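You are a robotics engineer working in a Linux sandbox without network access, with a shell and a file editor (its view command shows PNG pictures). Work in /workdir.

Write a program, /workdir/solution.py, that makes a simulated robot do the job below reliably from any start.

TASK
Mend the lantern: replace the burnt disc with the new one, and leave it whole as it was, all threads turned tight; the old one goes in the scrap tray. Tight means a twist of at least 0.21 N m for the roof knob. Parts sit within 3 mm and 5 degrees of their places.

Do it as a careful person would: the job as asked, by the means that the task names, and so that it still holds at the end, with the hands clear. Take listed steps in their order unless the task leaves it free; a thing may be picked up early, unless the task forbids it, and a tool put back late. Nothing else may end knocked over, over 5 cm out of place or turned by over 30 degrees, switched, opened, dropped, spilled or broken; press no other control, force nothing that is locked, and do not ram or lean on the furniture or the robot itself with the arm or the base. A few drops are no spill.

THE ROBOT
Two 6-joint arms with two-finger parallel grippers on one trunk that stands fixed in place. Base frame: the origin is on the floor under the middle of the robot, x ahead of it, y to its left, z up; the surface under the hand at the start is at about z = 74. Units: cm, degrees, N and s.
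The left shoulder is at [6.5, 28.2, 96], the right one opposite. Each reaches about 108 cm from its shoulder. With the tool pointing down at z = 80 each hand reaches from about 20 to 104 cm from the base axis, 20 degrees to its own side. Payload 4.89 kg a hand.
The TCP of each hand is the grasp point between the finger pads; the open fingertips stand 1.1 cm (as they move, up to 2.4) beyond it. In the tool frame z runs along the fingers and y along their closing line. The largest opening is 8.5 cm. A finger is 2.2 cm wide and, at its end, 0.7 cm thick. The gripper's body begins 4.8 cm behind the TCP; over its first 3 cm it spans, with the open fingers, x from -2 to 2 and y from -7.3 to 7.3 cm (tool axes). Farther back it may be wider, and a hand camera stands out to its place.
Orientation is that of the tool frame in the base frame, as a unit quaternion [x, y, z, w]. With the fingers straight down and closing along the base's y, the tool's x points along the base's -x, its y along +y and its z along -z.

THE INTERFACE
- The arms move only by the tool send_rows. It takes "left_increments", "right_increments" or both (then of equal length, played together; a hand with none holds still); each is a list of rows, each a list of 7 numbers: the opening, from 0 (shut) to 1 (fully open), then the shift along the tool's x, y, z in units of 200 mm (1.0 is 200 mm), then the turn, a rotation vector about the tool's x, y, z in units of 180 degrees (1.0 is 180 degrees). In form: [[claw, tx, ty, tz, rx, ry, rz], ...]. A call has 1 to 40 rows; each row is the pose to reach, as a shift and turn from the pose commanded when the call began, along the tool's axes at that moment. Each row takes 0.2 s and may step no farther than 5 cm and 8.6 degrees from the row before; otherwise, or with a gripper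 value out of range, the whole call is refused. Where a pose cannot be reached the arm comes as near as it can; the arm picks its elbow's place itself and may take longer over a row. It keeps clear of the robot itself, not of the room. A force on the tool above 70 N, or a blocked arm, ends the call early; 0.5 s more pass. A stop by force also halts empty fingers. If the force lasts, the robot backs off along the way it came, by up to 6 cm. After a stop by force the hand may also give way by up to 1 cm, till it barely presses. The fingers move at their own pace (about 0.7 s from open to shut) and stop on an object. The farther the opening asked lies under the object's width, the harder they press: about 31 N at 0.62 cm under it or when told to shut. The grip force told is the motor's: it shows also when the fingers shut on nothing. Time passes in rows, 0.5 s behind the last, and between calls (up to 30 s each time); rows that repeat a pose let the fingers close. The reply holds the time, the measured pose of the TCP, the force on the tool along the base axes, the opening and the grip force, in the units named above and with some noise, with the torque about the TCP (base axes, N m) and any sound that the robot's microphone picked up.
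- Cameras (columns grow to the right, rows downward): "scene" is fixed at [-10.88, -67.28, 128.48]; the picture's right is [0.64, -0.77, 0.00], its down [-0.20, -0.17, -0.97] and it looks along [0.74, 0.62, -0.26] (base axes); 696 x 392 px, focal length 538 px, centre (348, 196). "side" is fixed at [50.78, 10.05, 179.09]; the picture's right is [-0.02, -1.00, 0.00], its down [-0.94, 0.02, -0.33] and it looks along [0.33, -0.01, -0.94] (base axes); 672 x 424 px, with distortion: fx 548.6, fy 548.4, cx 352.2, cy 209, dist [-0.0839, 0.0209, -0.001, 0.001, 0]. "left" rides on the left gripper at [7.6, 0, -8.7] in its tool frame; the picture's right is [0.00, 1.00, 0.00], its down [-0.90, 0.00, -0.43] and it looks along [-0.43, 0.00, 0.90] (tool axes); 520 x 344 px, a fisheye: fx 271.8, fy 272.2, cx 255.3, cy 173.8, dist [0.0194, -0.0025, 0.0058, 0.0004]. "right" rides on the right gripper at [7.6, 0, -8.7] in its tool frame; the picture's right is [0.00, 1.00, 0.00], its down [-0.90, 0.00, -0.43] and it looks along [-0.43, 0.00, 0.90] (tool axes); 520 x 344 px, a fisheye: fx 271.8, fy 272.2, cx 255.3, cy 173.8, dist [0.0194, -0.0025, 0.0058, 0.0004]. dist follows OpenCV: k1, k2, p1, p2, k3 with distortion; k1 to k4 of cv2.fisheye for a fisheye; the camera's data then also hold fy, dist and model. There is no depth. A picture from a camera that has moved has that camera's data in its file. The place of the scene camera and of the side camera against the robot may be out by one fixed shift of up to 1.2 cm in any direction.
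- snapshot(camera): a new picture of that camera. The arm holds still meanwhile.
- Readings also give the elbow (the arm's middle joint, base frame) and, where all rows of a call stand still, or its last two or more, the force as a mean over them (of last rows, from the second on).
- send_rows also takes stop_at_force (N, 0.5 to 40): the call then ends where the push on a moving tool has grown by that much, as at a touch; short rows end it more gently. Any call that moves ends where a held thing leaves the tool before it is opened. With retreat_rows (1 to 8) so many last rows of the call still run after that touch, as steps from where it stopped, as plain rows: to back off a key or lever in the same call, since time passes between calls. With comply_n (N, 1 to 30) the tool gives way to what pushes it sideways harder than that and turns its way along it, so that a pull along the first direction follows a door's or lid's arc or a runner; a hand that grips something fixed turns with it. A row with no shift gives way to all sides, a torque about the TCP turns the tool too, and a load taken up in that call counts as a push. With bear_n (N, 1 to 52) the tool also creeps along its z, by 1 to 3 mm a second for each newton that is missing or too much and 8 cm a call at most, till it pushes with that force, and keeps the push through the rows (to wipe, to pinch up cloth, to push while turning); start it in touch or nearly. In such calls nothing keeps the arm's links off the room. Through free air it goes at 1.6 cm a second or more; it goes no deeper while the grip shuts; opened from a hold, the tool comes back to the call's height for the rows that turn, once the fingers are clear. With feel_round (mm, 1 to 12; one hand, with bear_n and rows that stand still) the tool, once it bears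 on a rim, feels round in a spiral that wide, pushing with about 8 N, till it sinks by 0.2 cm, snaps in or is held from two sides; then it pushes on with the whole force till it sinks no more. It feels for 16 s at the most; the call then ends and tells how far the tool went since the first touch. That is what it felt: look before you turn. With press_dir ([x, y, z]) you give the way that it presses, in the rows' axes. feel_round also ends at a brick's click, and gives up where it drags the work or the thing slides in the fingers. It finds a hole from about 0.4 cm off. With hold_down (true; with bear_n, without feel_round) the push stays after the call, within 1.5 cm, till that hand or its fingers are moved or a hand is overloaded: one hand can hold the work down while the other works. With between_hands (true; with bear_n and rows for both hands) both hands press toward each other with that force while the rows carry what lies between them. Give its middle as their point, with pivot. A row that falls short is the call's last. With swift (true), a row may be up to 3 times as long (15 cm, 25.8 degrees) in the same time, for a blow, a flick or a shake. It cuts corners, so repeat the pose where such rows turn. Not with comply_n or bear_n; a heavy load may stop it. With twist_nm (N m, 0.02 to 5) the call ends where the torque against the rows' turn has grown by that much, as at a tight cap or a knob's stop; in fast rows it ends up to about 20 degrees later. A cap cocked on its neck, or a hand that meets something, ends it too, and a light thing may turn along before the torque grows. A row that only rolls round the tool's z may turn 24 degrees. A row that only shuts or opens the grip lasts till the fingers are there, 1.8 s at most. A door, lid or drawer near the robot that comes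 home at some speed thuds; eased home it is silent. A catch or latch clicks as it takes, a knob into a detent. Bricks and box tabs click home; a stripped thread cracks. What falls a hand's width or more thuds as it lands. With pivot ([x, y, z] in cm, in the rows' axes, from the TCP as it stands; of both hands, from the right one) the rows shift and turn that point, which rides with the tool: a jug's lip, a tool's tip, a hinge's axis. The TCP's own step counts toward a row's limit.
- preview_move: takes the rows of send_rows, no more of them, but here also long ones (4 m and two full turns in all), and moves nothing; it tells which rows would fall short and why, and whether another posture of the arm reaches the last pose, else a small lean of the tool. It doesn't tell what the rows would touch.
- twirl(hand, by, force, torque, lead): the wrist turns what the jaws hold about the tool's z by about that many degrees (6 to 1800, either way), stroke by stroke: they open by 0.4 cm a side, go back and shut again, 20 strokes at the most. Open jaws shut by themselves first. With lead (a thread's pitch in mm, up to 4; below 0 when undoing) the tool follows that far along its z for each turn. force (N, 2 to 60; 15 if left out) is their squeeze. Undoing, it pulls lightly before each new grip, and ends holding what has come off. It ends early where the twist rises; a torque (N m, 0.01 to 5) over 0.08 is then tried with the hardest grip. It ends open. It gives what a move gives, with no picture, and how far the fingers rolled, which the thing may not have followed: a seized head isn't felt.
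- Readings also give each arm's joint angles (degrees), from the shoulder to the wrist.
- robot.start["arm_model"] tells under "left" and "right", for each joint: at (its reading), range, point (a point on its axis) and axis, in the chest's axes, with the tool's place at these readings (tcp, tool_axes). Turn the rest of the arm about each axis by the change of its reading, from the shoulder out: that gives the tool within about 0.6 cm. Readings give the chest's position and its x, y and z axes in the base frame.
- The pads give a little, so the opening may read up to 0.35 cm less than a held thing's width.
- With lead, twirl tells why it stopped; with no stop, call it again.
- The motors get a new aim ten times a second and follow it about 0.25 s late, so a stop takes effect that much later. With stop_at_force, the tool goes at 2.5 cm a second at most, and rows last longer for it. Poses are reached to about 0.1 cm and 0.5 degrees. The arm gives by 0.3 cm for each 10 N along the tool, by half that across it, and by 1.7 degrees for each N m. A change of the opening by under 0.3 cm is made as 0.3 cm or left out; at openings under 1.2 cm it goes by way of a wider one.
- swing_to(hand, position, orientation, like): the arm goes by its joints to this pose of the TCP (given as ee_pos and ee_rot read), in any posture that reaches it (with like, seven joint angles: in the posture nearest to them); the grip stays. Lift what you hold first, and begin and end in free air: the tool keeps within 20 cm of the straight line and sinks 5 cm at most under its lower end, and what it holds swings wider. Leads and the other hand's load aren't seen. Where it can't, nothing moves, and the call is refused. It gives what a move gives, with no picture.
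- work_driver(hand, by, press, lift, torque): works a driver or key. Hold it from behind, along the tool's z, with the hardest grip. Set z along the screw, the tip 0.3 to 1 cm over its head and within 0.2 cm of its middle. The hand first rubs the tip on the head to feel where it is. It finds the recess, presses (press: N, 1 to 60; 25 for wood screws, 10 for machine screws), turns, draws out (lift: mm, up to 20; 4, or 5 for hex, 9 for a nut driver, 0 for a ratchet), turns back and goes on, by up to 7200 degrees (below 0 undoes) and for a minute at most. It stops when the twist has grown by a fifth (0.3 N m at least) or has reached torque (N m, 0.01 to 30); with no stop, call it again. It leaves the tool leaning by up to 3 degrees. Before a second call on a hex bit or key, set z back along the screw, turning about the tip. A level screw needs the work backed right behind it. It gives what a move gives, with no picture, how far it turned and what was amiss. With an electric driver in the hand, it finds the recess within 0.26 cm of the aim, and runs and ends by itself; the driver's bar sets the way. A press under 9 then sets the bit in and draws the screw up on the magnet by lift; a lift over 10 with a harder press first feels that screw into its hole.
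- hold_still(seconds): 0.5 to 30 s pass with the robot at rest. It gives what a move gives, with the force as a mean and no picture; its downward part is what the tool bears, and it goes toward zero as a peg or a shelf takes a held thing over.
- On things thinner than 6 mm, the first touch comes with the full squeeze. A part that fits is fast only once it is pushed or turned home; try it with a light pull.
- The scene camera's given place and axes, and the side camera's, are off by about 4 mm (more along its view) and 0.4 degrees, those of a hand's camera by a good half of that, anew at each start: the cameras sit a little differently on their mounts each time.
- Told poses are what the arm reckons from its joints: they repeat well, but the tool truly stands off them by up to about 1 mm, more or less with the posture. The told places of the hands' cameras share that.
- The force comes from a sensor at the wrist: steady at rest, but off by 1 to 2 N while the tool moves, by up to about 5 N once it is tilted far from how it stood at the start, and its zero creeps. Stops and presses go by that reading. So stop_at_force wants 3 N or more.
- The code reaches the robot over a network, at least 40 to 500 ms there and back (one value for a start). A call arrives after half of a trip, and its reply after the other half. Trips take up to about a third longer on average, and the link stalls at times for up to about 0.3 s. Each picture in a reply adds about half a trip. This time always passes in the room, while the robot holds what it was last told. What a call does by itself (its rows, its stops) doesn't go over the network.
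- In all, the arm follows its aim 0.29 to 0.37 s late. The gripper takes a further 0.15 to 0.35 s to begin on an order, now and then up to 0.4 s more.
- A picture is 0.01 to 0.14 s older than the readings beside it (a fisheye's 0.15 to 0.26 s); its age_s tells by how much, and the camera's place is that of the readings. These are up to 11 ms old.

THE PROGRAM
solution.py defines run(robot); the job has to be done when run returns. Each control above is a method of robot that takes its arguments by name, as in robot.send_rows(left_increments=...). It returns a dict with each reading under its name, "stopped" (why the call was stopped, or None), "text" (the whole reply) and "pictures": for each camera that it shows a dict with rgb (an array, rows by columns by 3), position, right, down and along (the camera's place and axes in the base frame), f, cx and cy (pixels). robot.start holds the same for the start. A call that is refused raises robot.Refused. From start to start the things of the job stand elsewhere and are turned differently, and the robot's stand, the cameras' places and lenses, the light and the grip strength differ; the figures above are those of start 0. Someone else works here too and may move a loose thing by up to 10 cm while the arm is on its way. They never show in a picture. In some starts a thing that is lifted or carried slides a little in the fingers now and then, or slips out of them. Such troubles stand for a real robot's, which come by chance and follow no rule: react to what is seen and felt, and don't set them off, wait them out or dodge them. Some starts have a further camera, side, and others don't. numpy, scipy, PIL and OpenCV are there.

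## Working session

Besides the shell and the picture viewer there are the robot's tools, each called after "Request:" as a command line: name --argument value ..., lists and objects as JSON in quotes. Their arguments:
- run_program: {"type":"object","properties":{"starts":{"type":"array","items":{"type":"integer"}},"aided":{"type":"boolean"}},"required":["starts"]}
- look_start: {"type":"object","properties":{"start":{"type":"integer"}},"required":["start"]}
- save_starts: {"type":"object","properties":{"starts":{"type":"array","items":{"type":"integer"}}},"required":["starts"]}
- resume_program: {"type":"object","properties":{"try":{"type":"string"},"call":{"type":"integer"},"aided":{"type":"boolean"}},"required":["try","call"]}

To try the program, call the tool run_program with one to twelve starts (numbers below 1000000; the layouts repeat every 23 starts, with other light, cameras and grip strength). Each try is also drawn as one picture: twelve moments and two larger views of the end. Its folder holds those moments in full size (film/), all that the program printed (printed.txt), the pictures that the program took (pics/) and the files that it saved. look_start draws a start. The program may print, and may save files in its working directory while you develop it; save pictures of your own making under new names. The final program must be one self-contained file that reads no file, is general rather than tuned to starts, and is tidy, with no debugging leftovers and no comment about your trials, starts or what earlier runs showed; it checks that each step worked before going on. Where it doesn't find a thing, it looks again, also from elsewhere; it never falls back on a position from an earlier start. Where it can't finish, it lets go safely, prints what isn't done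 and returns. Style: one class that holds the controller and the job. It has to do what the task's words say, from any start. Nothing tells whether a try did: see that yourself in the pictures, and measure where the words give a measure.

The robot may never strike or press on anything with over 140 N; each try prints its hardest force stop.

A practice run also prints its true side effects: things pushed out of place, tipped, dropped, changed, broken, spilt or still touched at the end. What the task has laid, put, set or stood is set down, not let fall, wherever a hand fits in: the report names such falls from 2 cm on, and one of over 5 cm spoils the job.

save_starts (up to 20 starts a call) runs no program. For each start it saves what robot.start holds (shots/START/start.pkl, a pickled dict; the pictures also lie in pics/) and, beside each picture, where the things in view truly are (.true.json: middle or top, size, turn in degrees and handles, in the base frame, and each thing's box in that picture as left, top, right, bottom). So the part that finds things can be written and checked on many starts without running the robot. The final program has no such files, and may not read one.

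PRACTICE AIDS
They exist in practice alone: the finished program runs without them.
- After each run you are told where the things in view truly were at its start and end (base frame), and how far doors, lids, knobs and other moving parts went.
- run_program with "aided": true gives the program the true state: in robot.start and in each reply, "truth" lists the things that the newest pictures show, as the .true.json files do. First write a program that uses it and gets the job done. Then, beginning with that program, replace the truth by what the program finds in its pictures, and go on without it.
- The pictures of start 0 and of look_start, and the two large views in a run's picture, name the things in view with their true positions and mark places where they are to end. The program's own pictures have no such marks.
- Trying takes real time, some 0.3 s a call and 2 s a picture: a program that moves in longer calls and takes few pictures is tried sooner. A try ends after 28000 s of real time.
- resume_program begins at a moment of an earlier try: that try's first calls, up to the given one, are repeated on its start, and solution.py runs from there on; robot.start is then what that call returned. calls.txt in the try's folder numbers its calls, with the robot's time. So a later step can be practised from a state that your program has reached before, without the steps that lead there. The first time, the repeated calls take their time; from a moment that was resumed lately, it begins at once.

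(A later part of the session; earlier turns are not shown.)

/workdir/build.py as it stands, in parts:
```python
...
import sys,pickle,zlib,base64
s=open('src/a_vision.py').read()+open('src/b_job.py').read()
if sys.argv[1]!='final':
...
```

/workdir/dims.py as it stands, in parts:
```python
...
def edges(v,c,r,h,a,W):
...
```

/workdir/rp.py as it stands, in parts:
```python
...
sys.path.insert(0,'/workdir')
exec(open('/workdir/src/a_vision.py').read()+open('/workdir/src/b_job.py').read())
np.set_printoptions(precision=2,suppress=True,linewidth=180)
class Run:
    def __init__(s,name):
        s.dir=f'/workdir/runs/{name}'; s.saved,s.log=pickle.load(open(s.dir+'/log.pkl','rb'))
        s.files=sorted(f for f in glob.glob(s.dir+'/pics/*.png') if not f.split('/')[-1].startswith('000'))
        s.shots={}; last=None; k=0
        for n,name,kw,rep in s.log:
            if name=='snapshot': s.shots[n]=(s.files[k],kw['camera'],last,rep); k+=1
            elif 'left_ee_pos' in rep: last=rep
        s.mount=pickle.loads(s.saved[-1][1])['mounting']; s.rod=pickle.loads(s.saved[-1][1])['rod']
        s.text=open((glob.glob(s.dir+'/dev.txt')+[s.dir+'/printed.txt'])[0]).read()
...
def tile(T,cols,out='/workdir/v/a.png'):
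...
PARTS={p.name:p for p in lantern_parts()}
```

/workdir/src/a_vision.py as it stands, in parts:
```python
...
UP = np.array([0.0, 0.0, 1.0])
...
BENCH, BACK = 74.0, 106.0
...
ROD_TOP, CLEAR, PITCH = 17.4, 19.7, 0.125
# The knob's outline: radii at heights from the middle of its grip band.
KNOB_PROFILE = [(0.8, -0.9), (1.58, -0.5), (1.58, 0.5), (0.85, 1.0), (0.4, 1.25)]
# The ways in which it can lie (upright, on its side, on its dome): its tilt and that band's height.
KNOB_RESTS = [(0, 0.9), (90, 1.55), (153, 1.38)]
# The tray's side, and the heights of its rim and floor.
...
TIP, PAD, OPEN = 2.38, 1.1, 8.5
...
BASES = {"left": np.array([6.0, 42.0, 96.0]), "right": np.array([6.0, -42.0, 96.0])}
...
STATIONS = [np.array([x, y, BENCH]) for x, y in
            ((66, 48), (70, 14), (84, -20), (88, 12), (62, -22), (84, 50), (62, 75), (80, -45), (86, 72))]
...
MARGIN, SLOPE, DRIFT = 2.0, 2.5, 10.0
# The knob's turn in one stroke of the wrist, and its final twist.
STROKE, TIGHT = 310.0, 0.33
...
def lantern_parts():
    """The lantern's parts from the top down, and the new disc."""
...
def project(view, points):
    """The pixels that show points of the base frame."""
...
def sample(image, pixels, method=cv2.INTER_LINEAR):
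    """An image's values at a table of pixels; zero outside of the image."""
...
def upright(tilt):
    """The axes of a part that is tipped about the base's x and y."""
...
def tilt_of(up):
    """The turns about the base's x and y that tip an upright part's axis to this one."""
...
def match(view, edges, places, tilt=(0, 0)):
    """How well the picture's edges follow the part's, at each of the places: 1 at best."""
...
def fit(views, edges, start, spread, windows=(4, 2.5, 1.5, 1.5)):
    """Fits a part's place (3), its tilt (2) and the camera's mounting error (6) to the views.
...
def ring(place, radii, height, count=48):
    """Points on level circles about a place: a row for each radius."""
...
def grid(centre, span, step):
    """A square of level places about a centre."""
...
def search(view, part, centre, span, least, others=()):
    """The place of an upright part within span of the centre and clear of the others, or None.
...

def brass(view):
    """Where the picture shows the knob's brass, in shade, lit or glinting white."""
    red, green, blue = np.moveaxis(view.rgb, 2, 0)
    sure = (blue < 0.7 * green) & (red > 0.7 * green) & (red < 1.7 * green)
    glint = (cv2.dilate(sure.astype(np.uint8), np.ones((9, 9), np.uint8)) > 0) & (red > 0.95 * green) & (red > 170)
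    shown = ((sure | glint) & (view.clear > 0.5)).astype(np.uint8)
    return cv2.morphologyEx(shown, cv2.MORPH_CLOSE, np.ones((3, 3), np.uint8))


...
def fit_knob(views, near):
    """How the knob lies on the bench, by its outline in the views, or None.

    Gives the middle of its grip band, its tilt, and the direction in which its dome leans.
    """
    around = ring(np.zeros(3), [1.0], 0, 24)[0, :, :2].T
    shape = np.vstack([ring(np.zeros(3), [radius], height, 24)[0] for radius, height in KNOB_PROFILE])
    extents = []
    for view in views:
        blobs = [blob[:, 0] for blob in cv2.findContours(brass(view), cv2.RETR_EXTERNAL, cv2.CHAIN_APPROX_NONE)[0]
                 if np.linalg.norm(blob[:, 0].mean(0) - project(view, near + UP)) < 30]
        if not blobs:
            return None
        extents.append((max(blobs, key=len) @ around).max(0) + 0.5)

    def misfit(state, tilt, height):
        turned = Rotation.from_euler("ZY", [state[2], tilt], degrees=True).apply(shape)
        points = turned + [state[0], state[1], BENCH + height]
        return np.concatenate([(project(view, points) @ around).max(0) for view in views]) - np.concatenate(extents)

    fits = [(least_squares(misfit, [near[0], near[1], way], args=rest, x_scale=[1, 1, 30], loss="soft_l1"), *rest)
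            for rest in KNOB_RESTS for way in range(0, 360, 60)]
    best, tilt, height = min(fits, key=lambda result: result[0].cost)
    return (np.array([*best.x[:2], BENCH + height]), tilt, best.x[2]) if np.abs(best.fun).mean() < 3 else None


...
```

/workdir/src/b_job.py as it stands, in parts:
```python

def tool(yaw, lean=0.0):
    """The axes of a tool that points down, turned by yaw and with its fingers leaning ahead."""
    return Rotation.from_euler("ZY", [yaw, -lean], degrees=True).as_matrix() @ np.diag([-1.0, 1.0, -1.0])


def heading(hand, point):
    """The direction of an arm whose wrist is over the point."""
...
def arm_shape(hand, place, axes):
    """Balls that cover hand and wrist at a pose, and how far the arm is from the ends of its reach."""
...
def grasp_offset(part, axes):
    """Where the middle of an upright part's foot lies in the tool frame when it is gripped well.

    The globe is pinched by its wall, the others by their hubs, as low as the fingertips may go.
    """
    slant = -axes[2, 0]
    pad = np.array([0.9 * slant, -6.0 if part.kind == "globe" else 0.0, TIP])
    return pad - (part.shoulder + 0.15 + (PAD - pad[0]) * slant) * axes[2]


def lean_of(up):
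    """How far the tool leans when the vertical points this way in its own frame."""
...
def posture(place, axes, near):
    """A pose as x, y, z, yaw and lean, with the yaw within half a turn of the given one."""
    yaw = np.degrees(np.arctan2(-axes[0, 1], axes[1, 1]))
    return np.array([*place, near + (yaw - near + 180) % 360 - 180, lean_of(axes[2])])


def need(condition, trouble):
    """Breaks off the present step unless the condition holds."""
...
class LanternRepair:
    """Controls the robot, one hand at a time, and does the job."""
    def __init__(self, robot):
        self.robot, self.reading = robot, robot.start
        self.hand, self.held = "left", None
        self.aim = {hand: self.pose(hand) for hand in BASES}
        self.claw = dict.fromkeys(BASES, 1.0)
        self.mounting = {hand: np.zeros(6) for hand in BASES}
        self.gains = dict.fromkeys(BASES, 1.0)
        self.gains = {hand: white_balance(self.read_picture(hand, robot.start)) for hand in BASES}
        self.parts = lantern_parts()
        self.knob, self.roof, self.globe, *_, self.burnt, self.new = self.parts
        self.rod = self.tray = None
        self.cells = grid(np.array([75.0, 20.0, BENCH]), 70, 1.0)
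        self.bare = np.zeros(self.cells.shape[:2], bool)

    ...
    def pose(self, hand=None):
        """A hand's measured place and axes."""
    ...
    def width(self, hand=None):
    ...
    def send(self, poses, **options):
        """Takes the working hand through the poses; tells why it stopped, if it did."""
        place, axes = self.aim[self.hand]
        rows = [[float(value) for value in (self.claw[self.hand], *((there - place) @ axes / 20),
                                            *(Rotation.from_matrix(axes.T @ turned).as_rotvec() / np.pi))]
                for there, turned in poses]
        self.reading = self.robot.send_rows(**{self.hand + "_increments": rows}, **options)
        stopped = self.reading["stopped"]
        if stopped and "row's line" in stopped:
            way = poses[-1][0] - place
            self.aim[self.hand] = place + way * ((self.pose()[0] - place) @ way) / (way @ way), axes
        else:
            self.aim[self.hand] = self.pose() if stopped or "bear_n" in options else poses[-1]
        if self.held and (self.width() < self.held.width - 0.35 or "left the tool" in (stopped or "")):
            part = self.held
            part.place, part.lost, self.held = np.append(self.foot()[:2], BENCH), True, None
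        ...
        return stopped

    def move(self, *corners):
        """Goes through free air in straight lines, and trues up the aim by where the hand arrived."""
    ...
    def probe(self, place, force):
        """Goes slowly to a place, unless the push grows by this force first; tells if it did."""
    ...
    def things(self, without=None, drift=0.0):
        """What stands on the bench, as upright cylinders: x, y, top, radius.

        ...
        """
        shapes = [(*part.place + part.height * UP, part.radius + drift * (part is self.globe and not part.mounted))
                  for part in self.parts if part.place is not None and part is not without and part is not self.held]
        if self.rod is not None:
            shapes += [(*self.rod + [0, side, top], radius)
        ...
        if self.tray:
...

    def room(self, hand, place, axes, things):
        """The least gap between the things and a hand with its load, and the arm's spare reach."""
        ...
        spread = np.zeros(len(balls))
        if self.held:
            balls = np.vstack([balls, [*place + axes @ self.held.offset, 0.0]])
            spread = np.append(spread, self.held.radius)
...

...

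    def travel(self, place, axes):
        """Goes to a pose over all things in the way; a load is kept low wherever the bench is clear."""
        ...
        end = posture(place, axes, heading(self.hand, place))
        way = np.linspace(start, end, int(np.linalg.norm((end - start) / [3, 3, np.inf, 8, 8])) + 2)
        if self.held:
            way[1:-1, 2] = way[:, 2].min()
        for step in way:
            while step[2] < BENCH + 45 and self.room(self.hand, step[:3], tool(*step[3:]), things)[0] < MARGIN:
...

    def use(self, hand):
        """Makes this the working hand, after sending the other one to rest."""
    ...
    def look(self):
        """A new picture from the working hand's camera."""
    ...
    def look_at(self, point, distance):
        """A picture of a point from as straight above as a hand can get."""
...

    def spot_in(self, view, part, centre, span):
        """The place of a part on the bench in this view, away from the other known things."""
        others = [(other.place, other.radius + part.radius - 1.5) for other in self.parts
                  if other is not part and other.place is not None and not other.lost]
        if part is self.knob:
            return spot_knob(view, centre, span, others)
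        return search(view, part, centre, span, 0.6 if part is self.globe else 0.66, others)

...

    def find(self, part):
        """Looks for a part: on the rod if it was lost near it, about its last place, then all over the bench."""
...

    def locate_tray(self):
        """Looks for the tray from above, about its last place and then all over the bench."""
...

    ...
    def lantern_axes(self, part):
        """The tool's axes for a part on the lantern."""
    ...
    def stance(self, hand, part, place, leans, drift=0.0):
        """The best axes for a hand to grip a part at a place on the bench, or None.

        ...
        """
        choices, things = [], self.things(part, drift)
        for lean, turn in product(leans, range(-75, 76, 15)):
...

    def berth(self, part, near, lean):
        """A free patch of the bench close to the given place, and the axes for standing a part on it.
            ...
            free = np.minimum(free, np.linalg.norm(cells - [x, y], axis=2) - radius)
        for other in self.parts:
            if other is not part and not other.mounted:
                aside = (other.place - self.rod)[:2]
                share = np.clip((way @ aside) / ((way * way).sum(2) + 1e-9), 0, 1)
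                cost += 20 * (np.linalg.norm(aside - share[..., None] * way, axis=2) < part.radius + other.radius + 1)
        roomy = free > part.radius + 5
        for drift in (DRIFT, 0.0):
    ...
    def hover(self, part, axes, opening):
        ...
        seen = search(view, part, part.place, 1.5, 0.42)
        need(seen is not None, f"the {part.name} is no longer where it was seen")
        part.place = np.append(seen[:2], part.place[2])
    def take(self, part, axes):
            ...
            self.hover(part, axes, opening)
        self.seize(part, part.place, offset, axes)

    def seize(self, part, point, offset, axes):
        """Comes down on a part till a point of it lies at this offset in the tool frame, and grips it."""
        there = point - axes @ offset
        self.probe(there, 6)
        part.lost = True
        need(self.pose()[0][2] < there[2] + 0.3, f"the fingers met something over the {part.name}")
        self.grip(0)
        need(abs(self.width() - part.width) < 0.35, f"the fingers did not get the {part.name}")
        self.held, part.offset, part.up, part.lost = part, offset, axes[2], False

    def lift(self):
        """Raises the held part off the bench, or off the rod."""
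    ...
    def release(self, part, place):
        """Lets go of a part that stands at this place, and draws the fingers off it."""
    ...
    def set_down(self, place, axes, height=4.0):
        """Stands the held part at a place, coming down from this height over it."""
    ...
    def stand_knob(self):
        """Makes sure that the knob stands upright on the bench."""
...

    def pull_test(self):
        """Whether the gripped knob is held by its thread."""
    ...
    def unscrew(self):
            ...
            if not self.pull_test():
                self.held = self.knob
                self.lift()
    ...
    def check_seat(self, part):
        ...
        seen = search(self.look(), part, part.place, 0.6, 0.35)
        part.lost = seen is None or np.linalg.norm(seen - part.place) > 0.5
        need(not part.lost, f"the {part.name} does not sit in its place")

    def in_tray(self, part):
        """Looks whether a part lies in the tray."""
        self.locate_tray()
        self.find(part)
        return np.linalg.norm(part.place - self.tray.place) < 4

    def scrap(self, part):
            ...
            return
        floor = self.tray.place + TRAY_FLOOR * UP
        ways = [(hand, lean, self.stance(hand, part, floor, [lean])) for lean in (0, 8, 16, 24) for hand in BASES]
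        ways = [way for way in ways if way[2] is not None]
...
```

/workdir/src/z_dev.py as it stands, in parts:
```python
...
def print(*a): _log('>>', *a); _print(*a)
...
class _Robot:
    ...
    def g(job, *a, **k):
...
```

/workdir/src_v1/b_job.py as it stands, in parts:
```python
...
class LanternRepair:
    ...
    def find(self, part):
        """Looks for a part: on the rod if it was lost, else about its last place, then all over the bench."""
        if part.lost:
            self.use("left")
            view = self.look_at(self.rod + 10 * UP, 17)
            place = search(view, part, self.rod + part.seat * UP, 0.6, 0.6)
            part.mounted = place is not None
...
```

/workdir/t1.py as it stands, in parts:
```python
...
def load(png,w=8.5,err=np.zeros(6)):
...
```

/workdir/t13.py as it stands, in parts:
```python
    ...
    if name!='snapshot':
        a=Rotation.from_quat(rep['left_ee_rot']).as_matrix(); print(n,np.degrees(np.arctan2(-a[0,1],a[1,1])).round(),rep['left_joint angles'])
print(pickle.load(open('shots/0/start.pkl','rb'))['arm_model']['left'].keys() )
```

View /workdir/v/a.png

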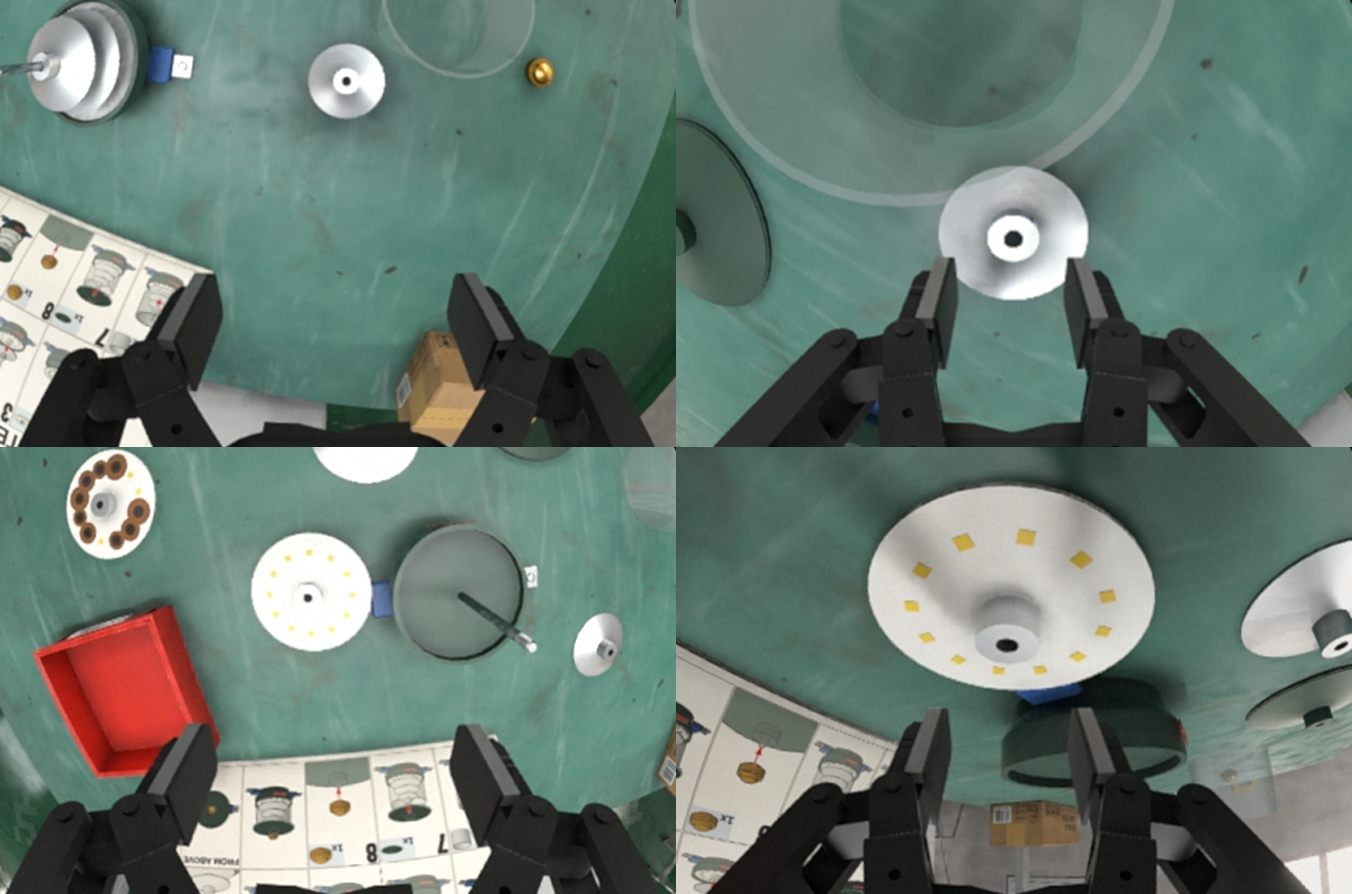

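```bash
cd /workdir && rm -rf src_v2 && cp -r src src_v2 && python3 - <<'E'
p='src/a_vision.py'; s=open(p).read()
s=s.replace('''def brass(view):''','''def rim_guesses(view, part, centre, span, heights, known=()):
    """Likely middles and tilts of a fallen part's rim in one view, with their matches, the best first.

    heights are those of the rim's lowest point; rims that line up with a known point are left out.
    """
    rim, guesses = [(part.radius, 0.0, 0, 1.0)], []
    step = np.linalg.norm(view.place - centre) / 100
    tilts = [tilt * ring(np.zeros(3), [1.0], 0, count)[0, :, :2]
             for tilt, count in ((0, 1), (18, 6), (36, 10), (54, 14), (72, 16), (88, 18))]

    def unknown(places):
        pixels = project(view, places)
        free = (sample(view.clear, pixels[None])[0] > 0.5) & (places[:, 0] < BACK + 4)
        for pixel in project(view, np.reshape(known, (-1, 3))):
            free &= np.linalg.norm(pixels - pixel, axis=1) > 14
        return places[free]

    for tilt, height in product(np.vstack(tilts), heights):
        middle = np.append(centre[:2], BENCH + height + part.radius * np.sin(np.radians(np.hypot(*tilt))))
        places = unknown(grid(middle, span, step).reshape(-1, 3))
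        if len(places):
            scores = match(view, rim, places, tilt)
            guesses.append((scores.max(), [*places[scores.argmax()], *tilt]))
    states = [fit([view], rim, guess, [1, 1, 3, 15, 15]) for _, guess in sorted(guesses)[-16:]]
    return sorted(((match(view, rim, state[:3], state[3:5])[0], list(state[:5])) for state in states
                   if len(unknown(state[None, :3])) and state[2] > BENCH - 1.5), reverse=True)


def fit_fallen(views, part, near):
    """The foot and the upward axis of a part whose rim is near this point, or None."""
    rim, fits = [(part.radius, 0.0, 0, 1.0)], []
    for view in views:
        for _, guess in rim_guesses(view, part, near, 4, (0.3, 2.3, 4.5, 7, 10, 13))[:4]:
            state = fit(views, rim, guess, [1, 1, 1, 10, 10], (8, 5, 3, 2, 1.5))
            fits.append((np.mean([match(view, rim, state[:3], state[3:5]) for view in views]), list(state[:5])))
    agreement, state = max(fits, default=(0, None))
    if agreement < 0.5:
        return None

    def marks_seen(up):
        foot = state[:3] - part.edges[0][1] * up
        return sum(match(view, [(radius, height * ((view.place - foot) @ up > 0), 0, 1.0)
                                for radius, height, _, _ in part.edges[-2:]], foot, tilt_of(up))[0] for view in views)

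    up = max((side * upright(state[3:])[:, 2] for side in (1, -1)), key=marks_seen)
    return state[:3] - part.edges[0][1] * up, up


def brass(view):''')
open(p,'w').write(s)
E
cat > q3.py <<'E'
from rp import *
import time
r=Run('016_start14'); q=Run('016_start23')
for run,n,nm,c in ((r,175,'small louvre',[91,46.6,74]),(r,185,'small louvre',[85,46.6,74]),(q,134,'new disc',[84,13,74])):
    v=run.view(n); t=time.time(); g=rim_guesses(v,PARTS[nm],np.array(c,float),22,(1.5,9)); print(nm,time.time()-t)
    for sc,st in g[:6]: print('  ',round(sc,2),np.array(st))
for run,ns,nm,c in ((r,(175,178,185),'small louvre',[85,46.6,76]),(q,(134,137),'new disc',[84,11,75])):
    t=time.time(); print(fit_fallen([run.view(n) for n in ns],PARTS[nm],np.array(c,float)),time.time()-t)
E
python3 q3.py; nproc
```

```text
small louvre 7.952309846878052
   0.99 [105.73  29.65  78.38   7.73  52.28]
   0.99 [100.62  33.39  85.8    7.47  52.41]
   0.99 [84.68 46.35 76.97 -1.03  6.14]
   0.99 [84.67 46.36 76.96 -2.59  5.12]
   0.99 [84.68 46.33 77.    0.9   6.86]
   0.99 [84.67 46.34 76.9  -0.14  4.76]
small louvre 7.814143657684326
   0.98 [84.62 46.32 76.84 -1.61  0.62]
   0.98 [84.62 46.32 76.81 -1.07  0.42]
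   0.98 [84.62 46.32 76.8  -0.53  0.38]
   0.98 [84.62 46.32 76.84  0.21  0.73]
   0.98 [ 84.48  46.28  76.76   6.67 -24.52]
   0.98 [ 84.49  46.27  76.77   8.81 -23.93]
new disc 9.807804584503174
   0.99 [68.96 -8.82 74.42 -0.03  0.08]
   0.99 [84.04 10.73 75.06  5.47  0.26]
   0.99 [84.04 10.73 75.04  5.32 -0.02]
   0.84 [85.42 24.52 79.2   1.72 -3.45]
   0.84 [ 85.3   23.94  79.22  32.57 -20.48]
   0.83 [ 85.2   23.85  79.4   34.59 -21.3 ]
(array([84.66, 46.34, 76.99]), array([-0.  ,  0.01, -1.  ])) 5.86642050743103
(array([84.08, 10.7 , 74.99]), array([ 0. , -0.1,  1. ])) 4.312267780303955
2
```

```bash
cd /workdir && python3 - <<'E'
p='src/a_vision.py'; s=open(p).read()
def rep(a,b,n=1):
    global s
    assert s.count(a)==n,(s.count(a),a)
    s=s.replace(a,b)
rep('''def fit_fallen(views, part, near):''','''def spot_fallen(view, part, centre, known):
    """Points that may be the middle of a fallen part's rim, the nearest to the centre first."""
    spots = []
    for agreement, state in rim_guesses(view, part, centre, 22, (1.5, 9), known):
        if agreement > 0.55 and all(np.linalg.norm(project(view, state[:3]) - project(view, spot)) > 14
                                    for spot in spots):
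            spots.append(np.array(state[:3]))
    return sorted(spots[:3], key=lambda spot: np.linalg.norm(spot - centre))


def fit_fallen(views, part, near):''')
rep('''    """How the knob lies on the bench, by its outline in the views, or None.

    Gives the middle of its grip band, its tilt, and the direction in which its dome leans.
    """''','''    """The foot and the upward axis of the knob that lies near this point, by its outline, or None."""''')
rep('''project(view, near + UP)) < 30]''','''project(view, near)) < 30]''')
rep('''    return (np.array([*best.x[:2], BENCH + height]), tilt, best.x[2]) if np.abs(best.fun).mean() < 3 else None''',
'''    up = Rotation.from_euler("ZY", [best.x[2], tilt], degrees=True).apply(UP)
    return (np.array([*best.x[:2], BENCH + height]) - KNOB_BAND * up, up) if np.abs(best.fun).mean() < 3 else None''')
rep('''# The knob's outline: radii at heights from the middle of its grip band.
KNOB_PROFILE = ''','''# The height of the middle of the knob's grip band, and its outline: radii at heights from there.
KNOB_BAND = 0.9
KNOB_PROFILE = ''')
rep("KNOB_RESTS = [(0, 0.9),","KNOB_RESTS = [(0, KNOB_BAND),")
open(p,'w').write(s)

p='src/b_job.py'; s=open(p).read()
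rep('''def tool(yaw, lean=0.0):
    """The axes of a tool that points down, turned by yaw and with its fingers leaning ahead."""
    return Rotation.from_euler("ZY", [yaw, -lean], degrees=True).as_matrix() @ np.diag([-1.0, 1.0, -1.0])
''','''def tool(yaw, lean=0.0, bank=0.0):
    """The axes of a tool that points down, turned by yaw, with its fingers leaning ahead and banked to the left."""
    return Rotation.from_euler("ZYX", [yaw, -lean, bank], degrees=True).as_matrix() * [-1, 1, -1]
''')
rep('''(PAD - pad[0]) * slant) * axes[2]''','''(PAD - abs(pad[0])) * abs(slant)) * axes[2]''')
rep('''    """A pose as x, y, z, yaw and lean, with the yaw within half a turn of the given one."""
    yaw = np.degrees(np.arctan2(-axes[0, 1], axes[1, 1]))
    return np.array([*place, near + (yaw - near + 180) % 360 - 180, lean_of(axes[2])])
''','''    """A pose as x, y, z, yaw, lean and bank, with the yaw within half a turn of the given one."""
    yaw, pitch, bank = Rotation.from_matrix(axes * [-1, 1, -1]).as_euler("ZYX", degrees=True)
    return np.array([*place, near + (yaw - near + 180) % 360 - 180, -pitch, bank])
''')
rep('''        shapes = [(*part.place + part.height * UP, part.radius + drift * (part is self.globe and not part.mounted))
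                  for part in self.parts if part.place is not None and part is not without and part is not self.held]
''','''        shapes = []
        for part in self.parts:
            if part.place is not None and part is not without and part is not self.held:
                brim = part.height if part is self.globe or part.lost else part.shoulder
                shapes += [(*part.place + part.height * UP, part.width / 2),
                           (*part.place + brim * UP, part.radius + drift * (part is self.globe and not part.mounted))]
''')
rep('''    def room(self, hand, place, axes, things):''','''    def underside(self, place, axes):
        """With the hand at a pose: the point under the held part's middle that is level with its lowest edge."""
        part = self.held
        return place + axes @ part.offset - part.radius * np.hypot(*(axes @ part.up)[:2]) * UP

    def room(self, hand, place, axes, things):''')
rep("[*place + axes @ self.held.offset, 0.0]","[*self.underside(place, axes), 0.0]")
rep('''    def travel(self, place, axes):''','''    def choose(self, hand, ways, things, gap):
        """Of some poses (place, axes, merit), the one with the most merit, room and reach for a hand, or None."""
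        choices = []
        for place, axes, merit in ways:
            room, spare = self.room(hand, place, axes, things)
            spare, ahead = min(spare, arm_shape(hand, place + 12 * UP, axes)[1]), heading(hand, place)
            _, _, _, yaw, lean, _ = posture(place, axes, ahead)
            if room > gap and spare > 1.0 and axes[2, 2] < -0.62 and lean < 46 and abs(yaw - ahead) < 150:
                choices.append((merit + min(room, 2.5) + min(spare, 2.5), place, axes))
        return max(choices, key=lambda choice: choice[0])[1:] if choices else None

    def travel(self, place, axes):''')
rep("[3, 3, np.inf, 8, 8]","[3, 3, np.inf, 8, 8, 8]")
rep('''            way[1:-1, 2] = way[:, 2].min()
''','''            way[1:-1, 2] = [max(way[:, 2].min(), BENCH + MARGIN - self.underside(0, tool(*step[3:]))[2])
                            for step in way[1:-1]]
''')
rep('''        others = [(other.place, other.radius + part.radius - 1.5) for other in self.parts
                  if other is not part and other.place is not None and not other.lost]
''','''        others = [(other.place, other.radius + part.radius - 1.5) for other in self.known(part)]
''')
rep('''    def spot_in(self, view''','''    def look_round(self, point, distance):
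        """Close pictures of a point from several sides."""
        for hand in BASES:
            sides = []
            for turns in ((-110, -70, -35), (110, 70, 35), (0,)):
                ways = [tool(heading(hand, point) + turn, lean) for turn, lean in product(turns, (15, 0, 30, 45))]
                sides += [axes for axes in ways
                          if self.fits(hand, point - distance * axes[:, 2], axes, self.things(), MARGIN)][:1]
            if len(sides) > 1:
                self.use(hand)
                views = []
                for axes in sides:
                    self.travel(point - distance * axes[:, 2], axes)
                    views.append(self.look())
                return views
        return []

    def known(self, without):
        """The other parts whose places are known."""
        return [part for part in self.parts if part is not without and part.place is not None and not part.lost]

    def spot_in(self, view''')
a=s.index("    def find(self, part):"); b=s.index("    def locate_tray(self):")
s=s[:a]+'''    def inspect(self, part, near):
        """The foot and the upward axis of a part that may lie near a point, or None."""
        views = self.look_round(near, 7.5 if part is self.knob else 15)
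        if not views:
            return None
        return fit_knob(views, near) if part is self.knob else fit_fallen(views, part, near)

    def locate(self, part):
        """Looks for a part: on the rod if it was lost near it, about its last place, then all over the bench.

        Gives its foot and its upward axis if it does not stand as it should.
        """
        last, seat = np.append(part.place[:2], BENCH), self.rod + part.seat * UP
        if part.lost and np.linalg.norm(last - self.rod) < 16:
            self.use("left")
            if search(self.look_at(self.rod + 10 * UP, 17), part, seat, 0.6, 0.48) is not None:
                part.place, part.mounted, part.lost = seat, True, False
                return None
        part.mounted = False
        for point in [last] + sorted(STATIONS, key=lambda station: np.linalg.norm(station - last)):
            view = self.look_at(point, 27 if point is last else 36)
            place = self.spot_in(view, part, point, 30)
            if place is not None and not part.lost and part is not self.knob:
                part.place = np.append(place[:2], BENCH)
                return None
            spots = [] if place is None else [place + part.edges[0][1] * UP]
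            if part is not self.knob:
                rims = [other.place + height * UP for other in self.known(part) for height in (0, other.height)]
                spots += spot_fallen(view, part, point, rims + [self.rod + 5 * UP])
            for foot, up in filter(None, (self.inspect(part, spot) for spot in spots)):
                middle = foot + part.height / 2 * up
                top = middle[2] + part.height / 2 * abs(up[2]) + part.radius * np.hypot(*up[:2])
                part.lost = up[2] < 0.999 or foot[2] > BENCH + 0.3
                part.place = np.append(middle[:2], top - part.height if part.lost else BENCH)
                return (foot, up) if part.lost else None
        raise RuntimeError(f"the {part.name} was not found")

'''+s[b:]
a=s.index("        choices, things = [], self.things(part, drift)"); b=s.index("    def berth(self")
s=s[:a]+'''        ways = []
        for lean, turn in product(leans, range(-75, 76, 15)):
            axes = tool(heading(hand, self.rod) + 90 * (part.kind == "globe") + turn, lean)
            merit = 2 * (axes[:, 1] @ part.facing > 0.995) - 0.01 * abs(turn) - 0.02 * lean
            ways.append((place - axes @ grasp_offset(part, axes), axes, merit))
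        way = self.choose(hand, ways, self.things(part, drift), 0.8)
        return way and way[1]

'''+s[b:]
rep('''        need(seen is not None, f"the {part.name} is no longer where it was seen")''','''        part.lost = seen is None
        need(not part.lost, f"the {part.name} is no longer where it was seen")''')
rep('''    def seize(self, part, point, offset, axes):
        """Comes down on a part till a point of it lies at this offset in the tool frame, and grips it."""
        there = point - axes @ offset
        self.probe(there, 6)
        part.lost = True
        need(self.pose()[0][2] < there[2] + 0.3, f"the fingers met something over the {part.name}")
        self.grip(0)
        need(abs(self.width() - part.width) < 0.35, f"the fingers did not get the {part.name}")
        self.held, part.offset, part.up, part.lost = part, offset, axes[2], False
''','''    def seize(self, part, there, foot, up, width):
        """Goes on to a place and grips a part, given its foot, its upward axis and the width that it has there."""
        start, axes = self.aim[self.hand]
        self.probe(there, 6)
        part.lost = True
        need((there - self.pose()[0]) @ (there - start) < 0.3 * np.linalg.norm(there - start),
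             f"the fingers met something on their way to the {part.name}")
        self.grip(0)
        need(width is None or abs(self.width() - width) < 0.35, f"the fingers did not get the {part.name}")
        self.held, self.span, part.offset, part.up = part, width or 0.0, (foot - there) @ axes, up @ axes
''')
rep("self.width() < self.held.width - 0.35","self.width() < self.span - 0.35")
rep('''self.hand, self.held = "left", None''','''self.hand, self.held, self.span = "left", None, 0.0''')
rep('''        self.seize(part, part.place, offset, axes)
''','''        self.seize(part, part.place - axes @ offset, part.place, UP, part.width)
        part.lost = False
''')
a=s.index("    # The knob\n"); b=s.index("    def pull_test(self):")
s=s[:a]+'''    # Fallen parts

    def reach_for(self, part, ways):
        """Takes the hand that best gets at one of some poses (place, axes, merit) into use, and gives that pose."""
        for gap, hand in product((0.8, -0.3), BASES):
            way = self.choose(hand, ways, self.things(part), gap)
            if way:
                self.use(hand)
                return way
        raise RuntimeError(f"no hand gets at the fallen {part.name}")

    def stand_up(self, part, foot, up):
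        """Grips a tilted part in the usual way, and stands it on a free patch of the bench."""
        frame = upright(tilt_of(up))
        grips = [tool(yaw, lean) for yaw, lean in product(range(0, 360, 15), range(-45, 46, 15))]
        there, axes = self.reach_for(part, [
            (foot + 0.1 * up - frame @ grip @ grasp_offset(part, grip), frame @ grip,
             -4 * (frame @ grip)[2, 2] - 4 * grip[2, 2]) for grip in grips])
        berth = self.berth(part, self.rod + part.berth, lean_of(up @ axes))
        self.travel(there + 4.5 * up, axes)
        self.grip(part.width + 1.9)
        self.seize(part, there, foot, up, part.width)
        self.lift()
        self.set_down(*berth)

    def turn_plate(self, part, foot, up):
        """Turns over a flat part that lies on its back or stands on its rim.

        The hand scoops up the rim banking one way, and lays the part down banking the other way.
        """
        face, inner, ways = up * np.sign(up[2]), part.radius - SCOOP_DEPTH, []
        frame = upright(tilt_of(face))
        for yaw, side, bank in product(range(0, 360, 15), (1, -1), (SCOOP_BANK, 70, 90)):
            axes, tips = frame @ tool(yaw, 0, side * bank), foot + 0.2 * up - side * inner * frame @ tool(yaw)[:, 1]
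            if tips[2] > BENCH + SCOOP_HEIGHT - 0.4:
                tips[2] = max(tips[2], BENCH + SCOOP_HEIGHT)
                ways.append((tips - TIP * axes[:, 2], axes, 0.1 * (tips[2] - BENCH) - 2 * axes[2, 2]))
        there, axes = self.reach_for(part, ways)
        outward = np.cross(face, np.cross(face, axes[:, 2]))
        side, spot = np.sign(up @ axes[:, 1]), self.berth(part, self.rod + part.berth, 0)[0]
        lays = [(spot - side * inner * tool(yaw)[:, 1] + SCOOP_HEIGHT * UP, tool(yaw, 0, side * SCOOP_BANK))
                for yaw in range(0, 360, 15)]
        way = self.choose(self.hand, [(tips - TIP * laid[:, 2], laid, 0) for tips, laid in lays], self.things(part), 0.8)
        need(way, f"there is no room to turn the {part.name} over")
        self.travel(there + 4 * outward, axes)
        self.grip(SCOOP_OPENING)
        self.seize(part, there, there + (TIP + inner + 0.4) * axes[:, 2], side * axes[:, 1], None)
        self.probe(there + (3 + 1.4 * part.radius) * UP, 15)
        low, laid = way
        ahead = np.append(laid[:2, 2] / np.hypot(*laid[:2, 2]), 0)
        touch = spot + part.radius * (ahead - laid[:, 2]) - laid @ part.offset
        self.travel(touch + 4 * UP, laid)
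        self.probe(touch - 0.3 * UP, 3)
        part.place, self.held = spot, None
        self.grip(SCOOP_OPENING)
        self.probe(low, 8)
        self.move((low - 3.5 * ahead, laid), (low - 3.5 * ahead + 5 * UP, laid))

    def turn_knob(self, foot, up):
        """Brings the toppled knob from its dome to its side, or from its side to its foot.

        The hand takes it leaning one way and lays it down leaning the other.
        """
        knob, tilt, middle = self.knob, np.hypot(*tilt_of(up)), foot + KNOB_BAND * up
        grips = [tool(np.degrees(np.arctan2(-up[1], -up[0])), lean) for lean in (30, 15, 0)]
        there, axes = self.reach_for(knob, [(middle - (TIP - 0.55) * grip[:, 2], grip, grip[2, 2] * 20)
                                            for grip in grips])
        spot = self.berth(knob, self.rod + knob.berth, 0)[0]
        laid = tool(heading(self.hand, spot) + 90, max(lean_of(axes[2]) - tilt + 90 * (tilt > 120), -60))
        self.travel(there + 4.5 * UP, axes)
        self.grip(knob.width + 1.9)
        self.seize(knob, there, middle, up, knob.width)
        self.lift()
        self.travel(spot + 5.5 * UP - laid @ knob.offset, laid)
        self.probe(spot - laid @ knob.offset, 4)
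        self.release(knob, spot)

    def find(self, part):
        """Looks for a part, and stands it on the bench again if it has fallen over."""
        for _ in range(5):
            fallen = self.locate(part)
            if not fallen:
                return
            foot, up = fallen
            if part is self.globe and up[2] < 0.5:
                foot, up = self.open_end(foot, up)
            if part is self.globe or up[2] > 0.5:
                self.stand_up(part, foot, up)
            elif part is self.knob:
                self.turn_knob(foot, up)
            else:
                self.turn_plate(part, foot, up)
        raise RuntimeError(f"the {part.name} does not stand up")

    # The knob

'''+s[b:]
# the globe has two like ends: both are offered to the hand
rep('''            if part is self.globe and up[2] < 0.5:
                foot, up = self.open_end(foot, up)
''','')
a=s.index("    def stand_up(self"); b=s.index("    def turn_plate(self")
s=s[:a]+'''    def stand_up(self, part, foot, up):
        """Grips a tilted part in the usual way, the globe at either end, and stands it on a free patch."""
        middle, ways = foot + part.height / 2 * up, []
        for end, yaw, lean in product([up, -up][:1 + (part is self.globe)], range(0, 360, 15), range(-45, 46, 15)):
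            grip = tool(yaw, lean)
            axes = upright(tilt_of(end)) @ grip
            ways.append((middle - (part.height / 2 - 0.1) * end - axes @ grasp_offset(part, grip), axes,
                         -4 * (axes[2, 2] + grip[2, 2])))
        there, axes = self.reach_for(part, ways)
        up = -up * np.sign(up @ axes[:, 2])
        berth = self.berth(part, self.rod + part.berth, lean_of(up @ axes))
        self.travel(there + 4.5 * up, axes)
        self.grip(part.width + 1.9)
        self.seize(part, there, middle - part.height / 2 * up, up, part.width)
        self.lift()
        self.set_down(*berth)

'''+s[b:]
rep('''            if part is self.knob:
                self.stand_knob()
''','')
rep('''        self.locate_tray()
        self.find(part)
''','''        self.locate_tray()
        self.locate(part)
''')
rep('''            return
        floor = self.tray.place''','''            return
        if part.lost:
            self.find(part)
        floor = self.tray.place''')
rep('''        if self.held:
            try:''','''        if self.held and not self.held.lost:
            try:''')
open(p,'w').write(s)
p='src/a_vision.py'; s=open(p).read()
rep('''# The knob's turn in one stroke''','''# Scooping up a rim: the tool's bank, the opening, and how high and how far inside the rim the fingertips go.
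SCOOP_BANK, SCOOP_OPENING, SCOOP_HEIGHT, SCOOP_DEPTH = 50.0, 2.5, 1.65, 1.8
# The knob's turn in one stroke''')
open(p,'w').write(s)
E
sed -i 's/self.held = self.knob$/self.held = self.knob/' src/b_job.py; grep -n "self.held = \|self.held, " src/b_job.py
```

```text
67:        self.hand, self.held, self.span = "left", None, 0.0
104:            part.place, part.lost, self.held = np.append(self.foot()[:2], BENCH), True, None
437:        self.held, self.span, part.offset, part.up = part, width or 0.0, (foot - there) @ axes, up @ axes
441:        part, (place, axes) = self.held, self.aim[self.hand]
454:        part, view, (place, axes) = self.held, self.look(), self.pose()
485:        part.place, part.facing, self.held = place, self.aim[self.hand][1][:, 1], None
496:        self.release(self.held, np.append(self.foot()[:2], place[2]))
576:        part.place, self.held = spot, None
628:        self.held = None
635:                self.held = self.knob
650:        self.knob.place, self.knob.mounted, self.held = self.rod + (ROD_TOP - 0.3) * UP, True, None
751:            part.place, part.lost, self.held = np.append(self.foot()[:2], BENCH), True, None
762:                return self.set_down(*self.berth(self.held, self.rod + self.held.berth, lean_of(self.held.up)))
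```

```bash
cd /workdir && python3 - <<'E'
p='src/b_job.py'; s=open(p).read()
def rep(a,b,n=1):
    global s
    assert s.count(a)==n,(s.count(a),a)
    s=s.replace(a,b)
rep('''        self.travel(there + 4.5 * up, axes)
        self.grip(part.width + 1.9)
        self.seize(part, there, middle - part.height / 2 * up, up, part.width)
        self.lift()
        self.set_down(*berth)
''','''        self.grip(part.width + 1.9)
        self.travel(there + 4.5 * up, axes)
        self.seize(part, there, middle - part.height / 2 * up, up, part.width)
        self.lift()
        self.set_down(*berth)
        part.lost = False
''')
rep('''        self.travel(there + 4 * outward, axes)
        self.grip(SCOOP_OPENING)
''','''        self.grip(SCOOP_OPENING)
        self.travel(there + 4 * outward, axes)
''')
rep('''        self.travel(there + 4.5 * UP, axes)
        self.grip(knob.width + 1.9)
''','''        self.grip(knob.width + 1.9)
        self.travel(there + 4.5 * UP, axes)
''')
rep('''            if room > gap and spare > 1.0 and axes[2, 2] < -0.62 and lean < 46 and abs(yaw - ahead) < 150:
                choices.append((merit + min(room, 2.5) + min(spare, 2.5), place, axes))''','''            if room > gap and spare > 1.0 and axes[2, 2] < -0.62 and lean < 46:
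                choices.append((merit + min(room, 2.5) + min(spare, 2.5) - 0.003 * abs(yaw - ahead), place, axes))''')
rep('''        for other in self.parts:
            if other is not part and not other.mounted:
                aside = (other.place - self.rod)[:2]
                share = np.clip((way @ aside) / ((way * way).sum(2) + 1e-9), 0, 1)
                cost += 20 * (np.linalg.norm(aside - share[..., None] * way, axis=2) < part.radius + other.radius + 1)
''','''        for other in self.known(part):
            if not other.mounted:
                aside, wide = (other.place - self.rod)[:2], other.radius + (DRIFT + 4) * (other is self.globe)
                share = np.clip((way @ aside) / ((way * way).sum(2) + 1e-9), 0, 1)
                cost += 20 * (np.linalg.norm(aside - share[..., None] * way, axis=2) < part.radius + wide + 1)
''')
open(p,'w').write(s)
E
python3 - <<'E'
import pickle
s=pickle.load(open('/workdir/shots/0/start.pkl','rb'))
print([j['range'] for j in s['arm_model']['left']['joints']] if 'joints' in s['arm_model']['left'] else s['arm_model']['left'])
E
cat > t3.py <<'E'
# offline check of the parking plan with the real surveyed maps
from rp import *
import time
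N=SimpleNamespace
B=eval(sys.argv[1]) if len(sys.argv)>1 else {}
T=[]; tot=[]
for nm in sorted(glob.glob('runs/016_start*'))+[f'runs/013_start{k}' for k in (3,5,2,11,12,17,18,19)]:
    st=pickle.loads(pickle.load(open(nm+'/log.pkl','rb'))[0][2][1])
    j=LanternRepair.__new__(LanternRepair); vars(j).update(st); j.cells=grid(np.array([75.0, 20.0, BENCH]), 70, 1.0)
    if 'wide' in B:
        X,Y=j.cells[...,0],j.cells[...,1]; j.bare|=(X>48)&(X<60)&(Y>-40)&(Y<75)
    for p,q in zip(j.parts,lantern_parts()): p.berth=np.array([*B[p.name[:2]],0.]) if p.name[:2] in B else q.berth; p.facing=q.facing
    out=[]; ways=[]
    def carry(p,spot,ax):
        j.held=p; p.offset=grasp_offset(p,ax); p.up=ax[2]; la=j.lantern_axes(p)
        j.aim['left']=(j.rod+CLEAR*UP-la@p.offset,la); j.reading={'left_joint angles':[0,0]}; got=[]
        j.move=lambda *c: got.extend(a+b@p.offset for a,b in c)
        j.travel(spot+4*UP-ax@p.offset,ax); j.held=None; got=np.array(got); ways.append(got)
        d=np.linalg.norm((got-j.rod)[:,:2],axis=1); far=got[d>p.radius+14,2]
        return d[-1], (far.max()-74 if len(far) else 4)
    for p in j.parts[:-1]:
        spot,ax=j.berth(p,j.rod+p.berth,p.lean); d,h=carry(p,spot,ax); tot.append((d,h))
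        p.place,p.mounted=spot,False; out.append('%s%d,%d%s'%(p.name[0],*(spot-j.rod)[:2].round(),'^%d'%h if h>7.5 else ''))
    a=j.stance('left',j.new,j.new.place,[37]); sh='' if a is not None else 'SHIFT'
    print(nm[5:],int(j.rod[1]+.5),(j.new.place-j.rod)[:2].round(),' '.join(out),sh)
    b=j.bare; im=cv2.resize(np.dstack([b*60+30,b*130+30,b*60+30]).astype(np.uint8)[::-1,::-1],None,fx=2,fy=2,interpolation=0)
    px=lambda p:(int((90-p[1]+.5)*2),int((145-p[0]+.5)*2))
    for p in j.parts: cv2.circle(im,px(p.place),int(p.radius*2),(255,255,255),1); cv2.putText(im,p.name[:2],px(p.place),0,.35,(0,255,255))
    cv2.circle(im,px(j.rod),14,(0,0,255),1); T.append(im[60:220])
tot=np.array(tot); print('mean way',tot[:,0].mean(),'high',(tot[:,1]>7.5).sum()); tile(T,4)
E
python3 t3.py "{'kn':(6,24),'ro':(-19,8),'gl':(-16,54),'sm':(-6,28),'me':(-10,20),'la':(-16,-6)}"
```

```text
{'at': [-1.99, -1.1, 0.01, 84.23, 83.09, 89.93, -1.8], 'range': [[-170.0, 170.0], [-95.0, 112.0], [0.0, 0.0], [2.0, 164.0], [-66.0, 273.0], [-170.0, 170.0], [-175.0, 175.0]], 'point': [[6.0, 42.0, 0.0], [6.48, 28.21, 0.0], [6.48, 28.21, 0.0], [5.21, 41.27, 42.49], [44.1, 42.63, 47.18], [44.55, 29.93, 47.18], [54.53, 30.27, 37.17]], 'axis': [[0.0, 0.0, -1.0], [-0.0348, 0.9994, 0.0], [0.0, 0.0, 0.0], [-0.0348, 0.9994, 0.0], [0.0348, -0.9994, 0.0], [0.9994, 0.0348, -0.0007], [0.0007, 0.0012, 1.0]], 'slides': [False, False, False, False, False, False, False], 'tcp': [54.52, 30.25, 22.97], 'tool_axes': [[-1.0, -0.0034, 0.0007], [-0.0034, 1.0, -0.0012], [-0.0007, -0.0012, -1.0]]}
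016_start14 20 [-13. -12.] k6,24^14 r-18,8 g-16,49 s-6,26 m18,30 l-26,-23 b-17,-37 
016_start23 25 [ -3. -18.] k6,24^14 r-19,8 g-18,55 s-6,28 m17,25 l-17,-10 b-24,-25 
016_start24 20 [-22.  -2.] k6,24^14 r-19,16 g-10,42 s16,29 m-12,-14 l-25,-21 b-18,-36 
016_start27 15 [  6. -20.] k6,24^14 r-18,8 g-16,53 s-6,28 m-14,-9 l-26,-18 b-17,-32 
016_start29 25 [ 12. -18.] k6,24^14 r-19,8 g-18,56 s-6,28 m17,25 l-16,-10 b-23,-25 
016_start30 20 [-10. -20.] k6,24^14 r-18,8 g-19,58 s-6,28 m18,30 l10,-18 b-26,-25 
016_start31 15 [-19. -12.] k6,24^14 r-18,8 g-16,53 s-6,28 m-19,25 l-16,-37 b-20,-53 
016_start32 30 [ -1. -20.] k6,24^14 r-19,8 g-17,54 s-6,28 m17,25 l-16,-10 b-23,-25 
016_start33 20 [ -7. -16.] k6,24^14 r-18,8 g-19,58 s-6,28 m18,30 l-22,-10 b-19,-28 
016_start36 25 [  3. -19.] k6,24^14 r-19,8 g-18,55 s-6,28 m17,26 l-16,-10 b-23,-25 
016_start38 20 [  3. -19.] k6,24^14 r-18,8 g-15,46 s-5,23 m-14,-9 l-25,-19 b-16,-33 
016_start39 20 [-20. -12.] k6,24^14 r-18,8 g-14,45 s-4,22 m18,30 l-16,-33 b-20,-49 
013_start3 20 [-13. -14.] k6,24^14 r-18,8 g-14,45 s-4,22 m18,30 l10,-18 b-26,-26 
013_start5 15 [  5. -16.] k6,24^14 r-18,8 g-17,54 s-6,28 m-14,-9 l-26,-18 b-17,-32 
013_start2 20 [-18.  -7.] k6,24^14 r-19,12 g-18,60 s-6,28 m18,30 l-16,-30 b12,-17 
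013_start11 10 [-22.  -8.] k4,24^14 r-18,11 g-14,54 s-6,28 m-19,28 l-9,-19 b-20,-32 
013_start12 20 [-13. -18.] k6,24^14 r-18,8 g-19,58 s-6,28 m18,30 l10,-18 b-27,-29 
013_start17 10 [-16. -19.] k4,24^14 r-19,7 g-16,54 s-6,28 m-19,24 l-29,-30 b-17,-42 
013_start18 20 [-10. -20.] k6,24^14 r-18,8 g-15,46 s-5,23 m18,30 l10,-18 b-26,-26 
013_start19 20 [  1. -20.] k6,24^14 r-18,8 g-19,58 s-6,28 m-14,-9 l-25,-19 b-16,-33 
mean way 31.791294136485767 high 20
```

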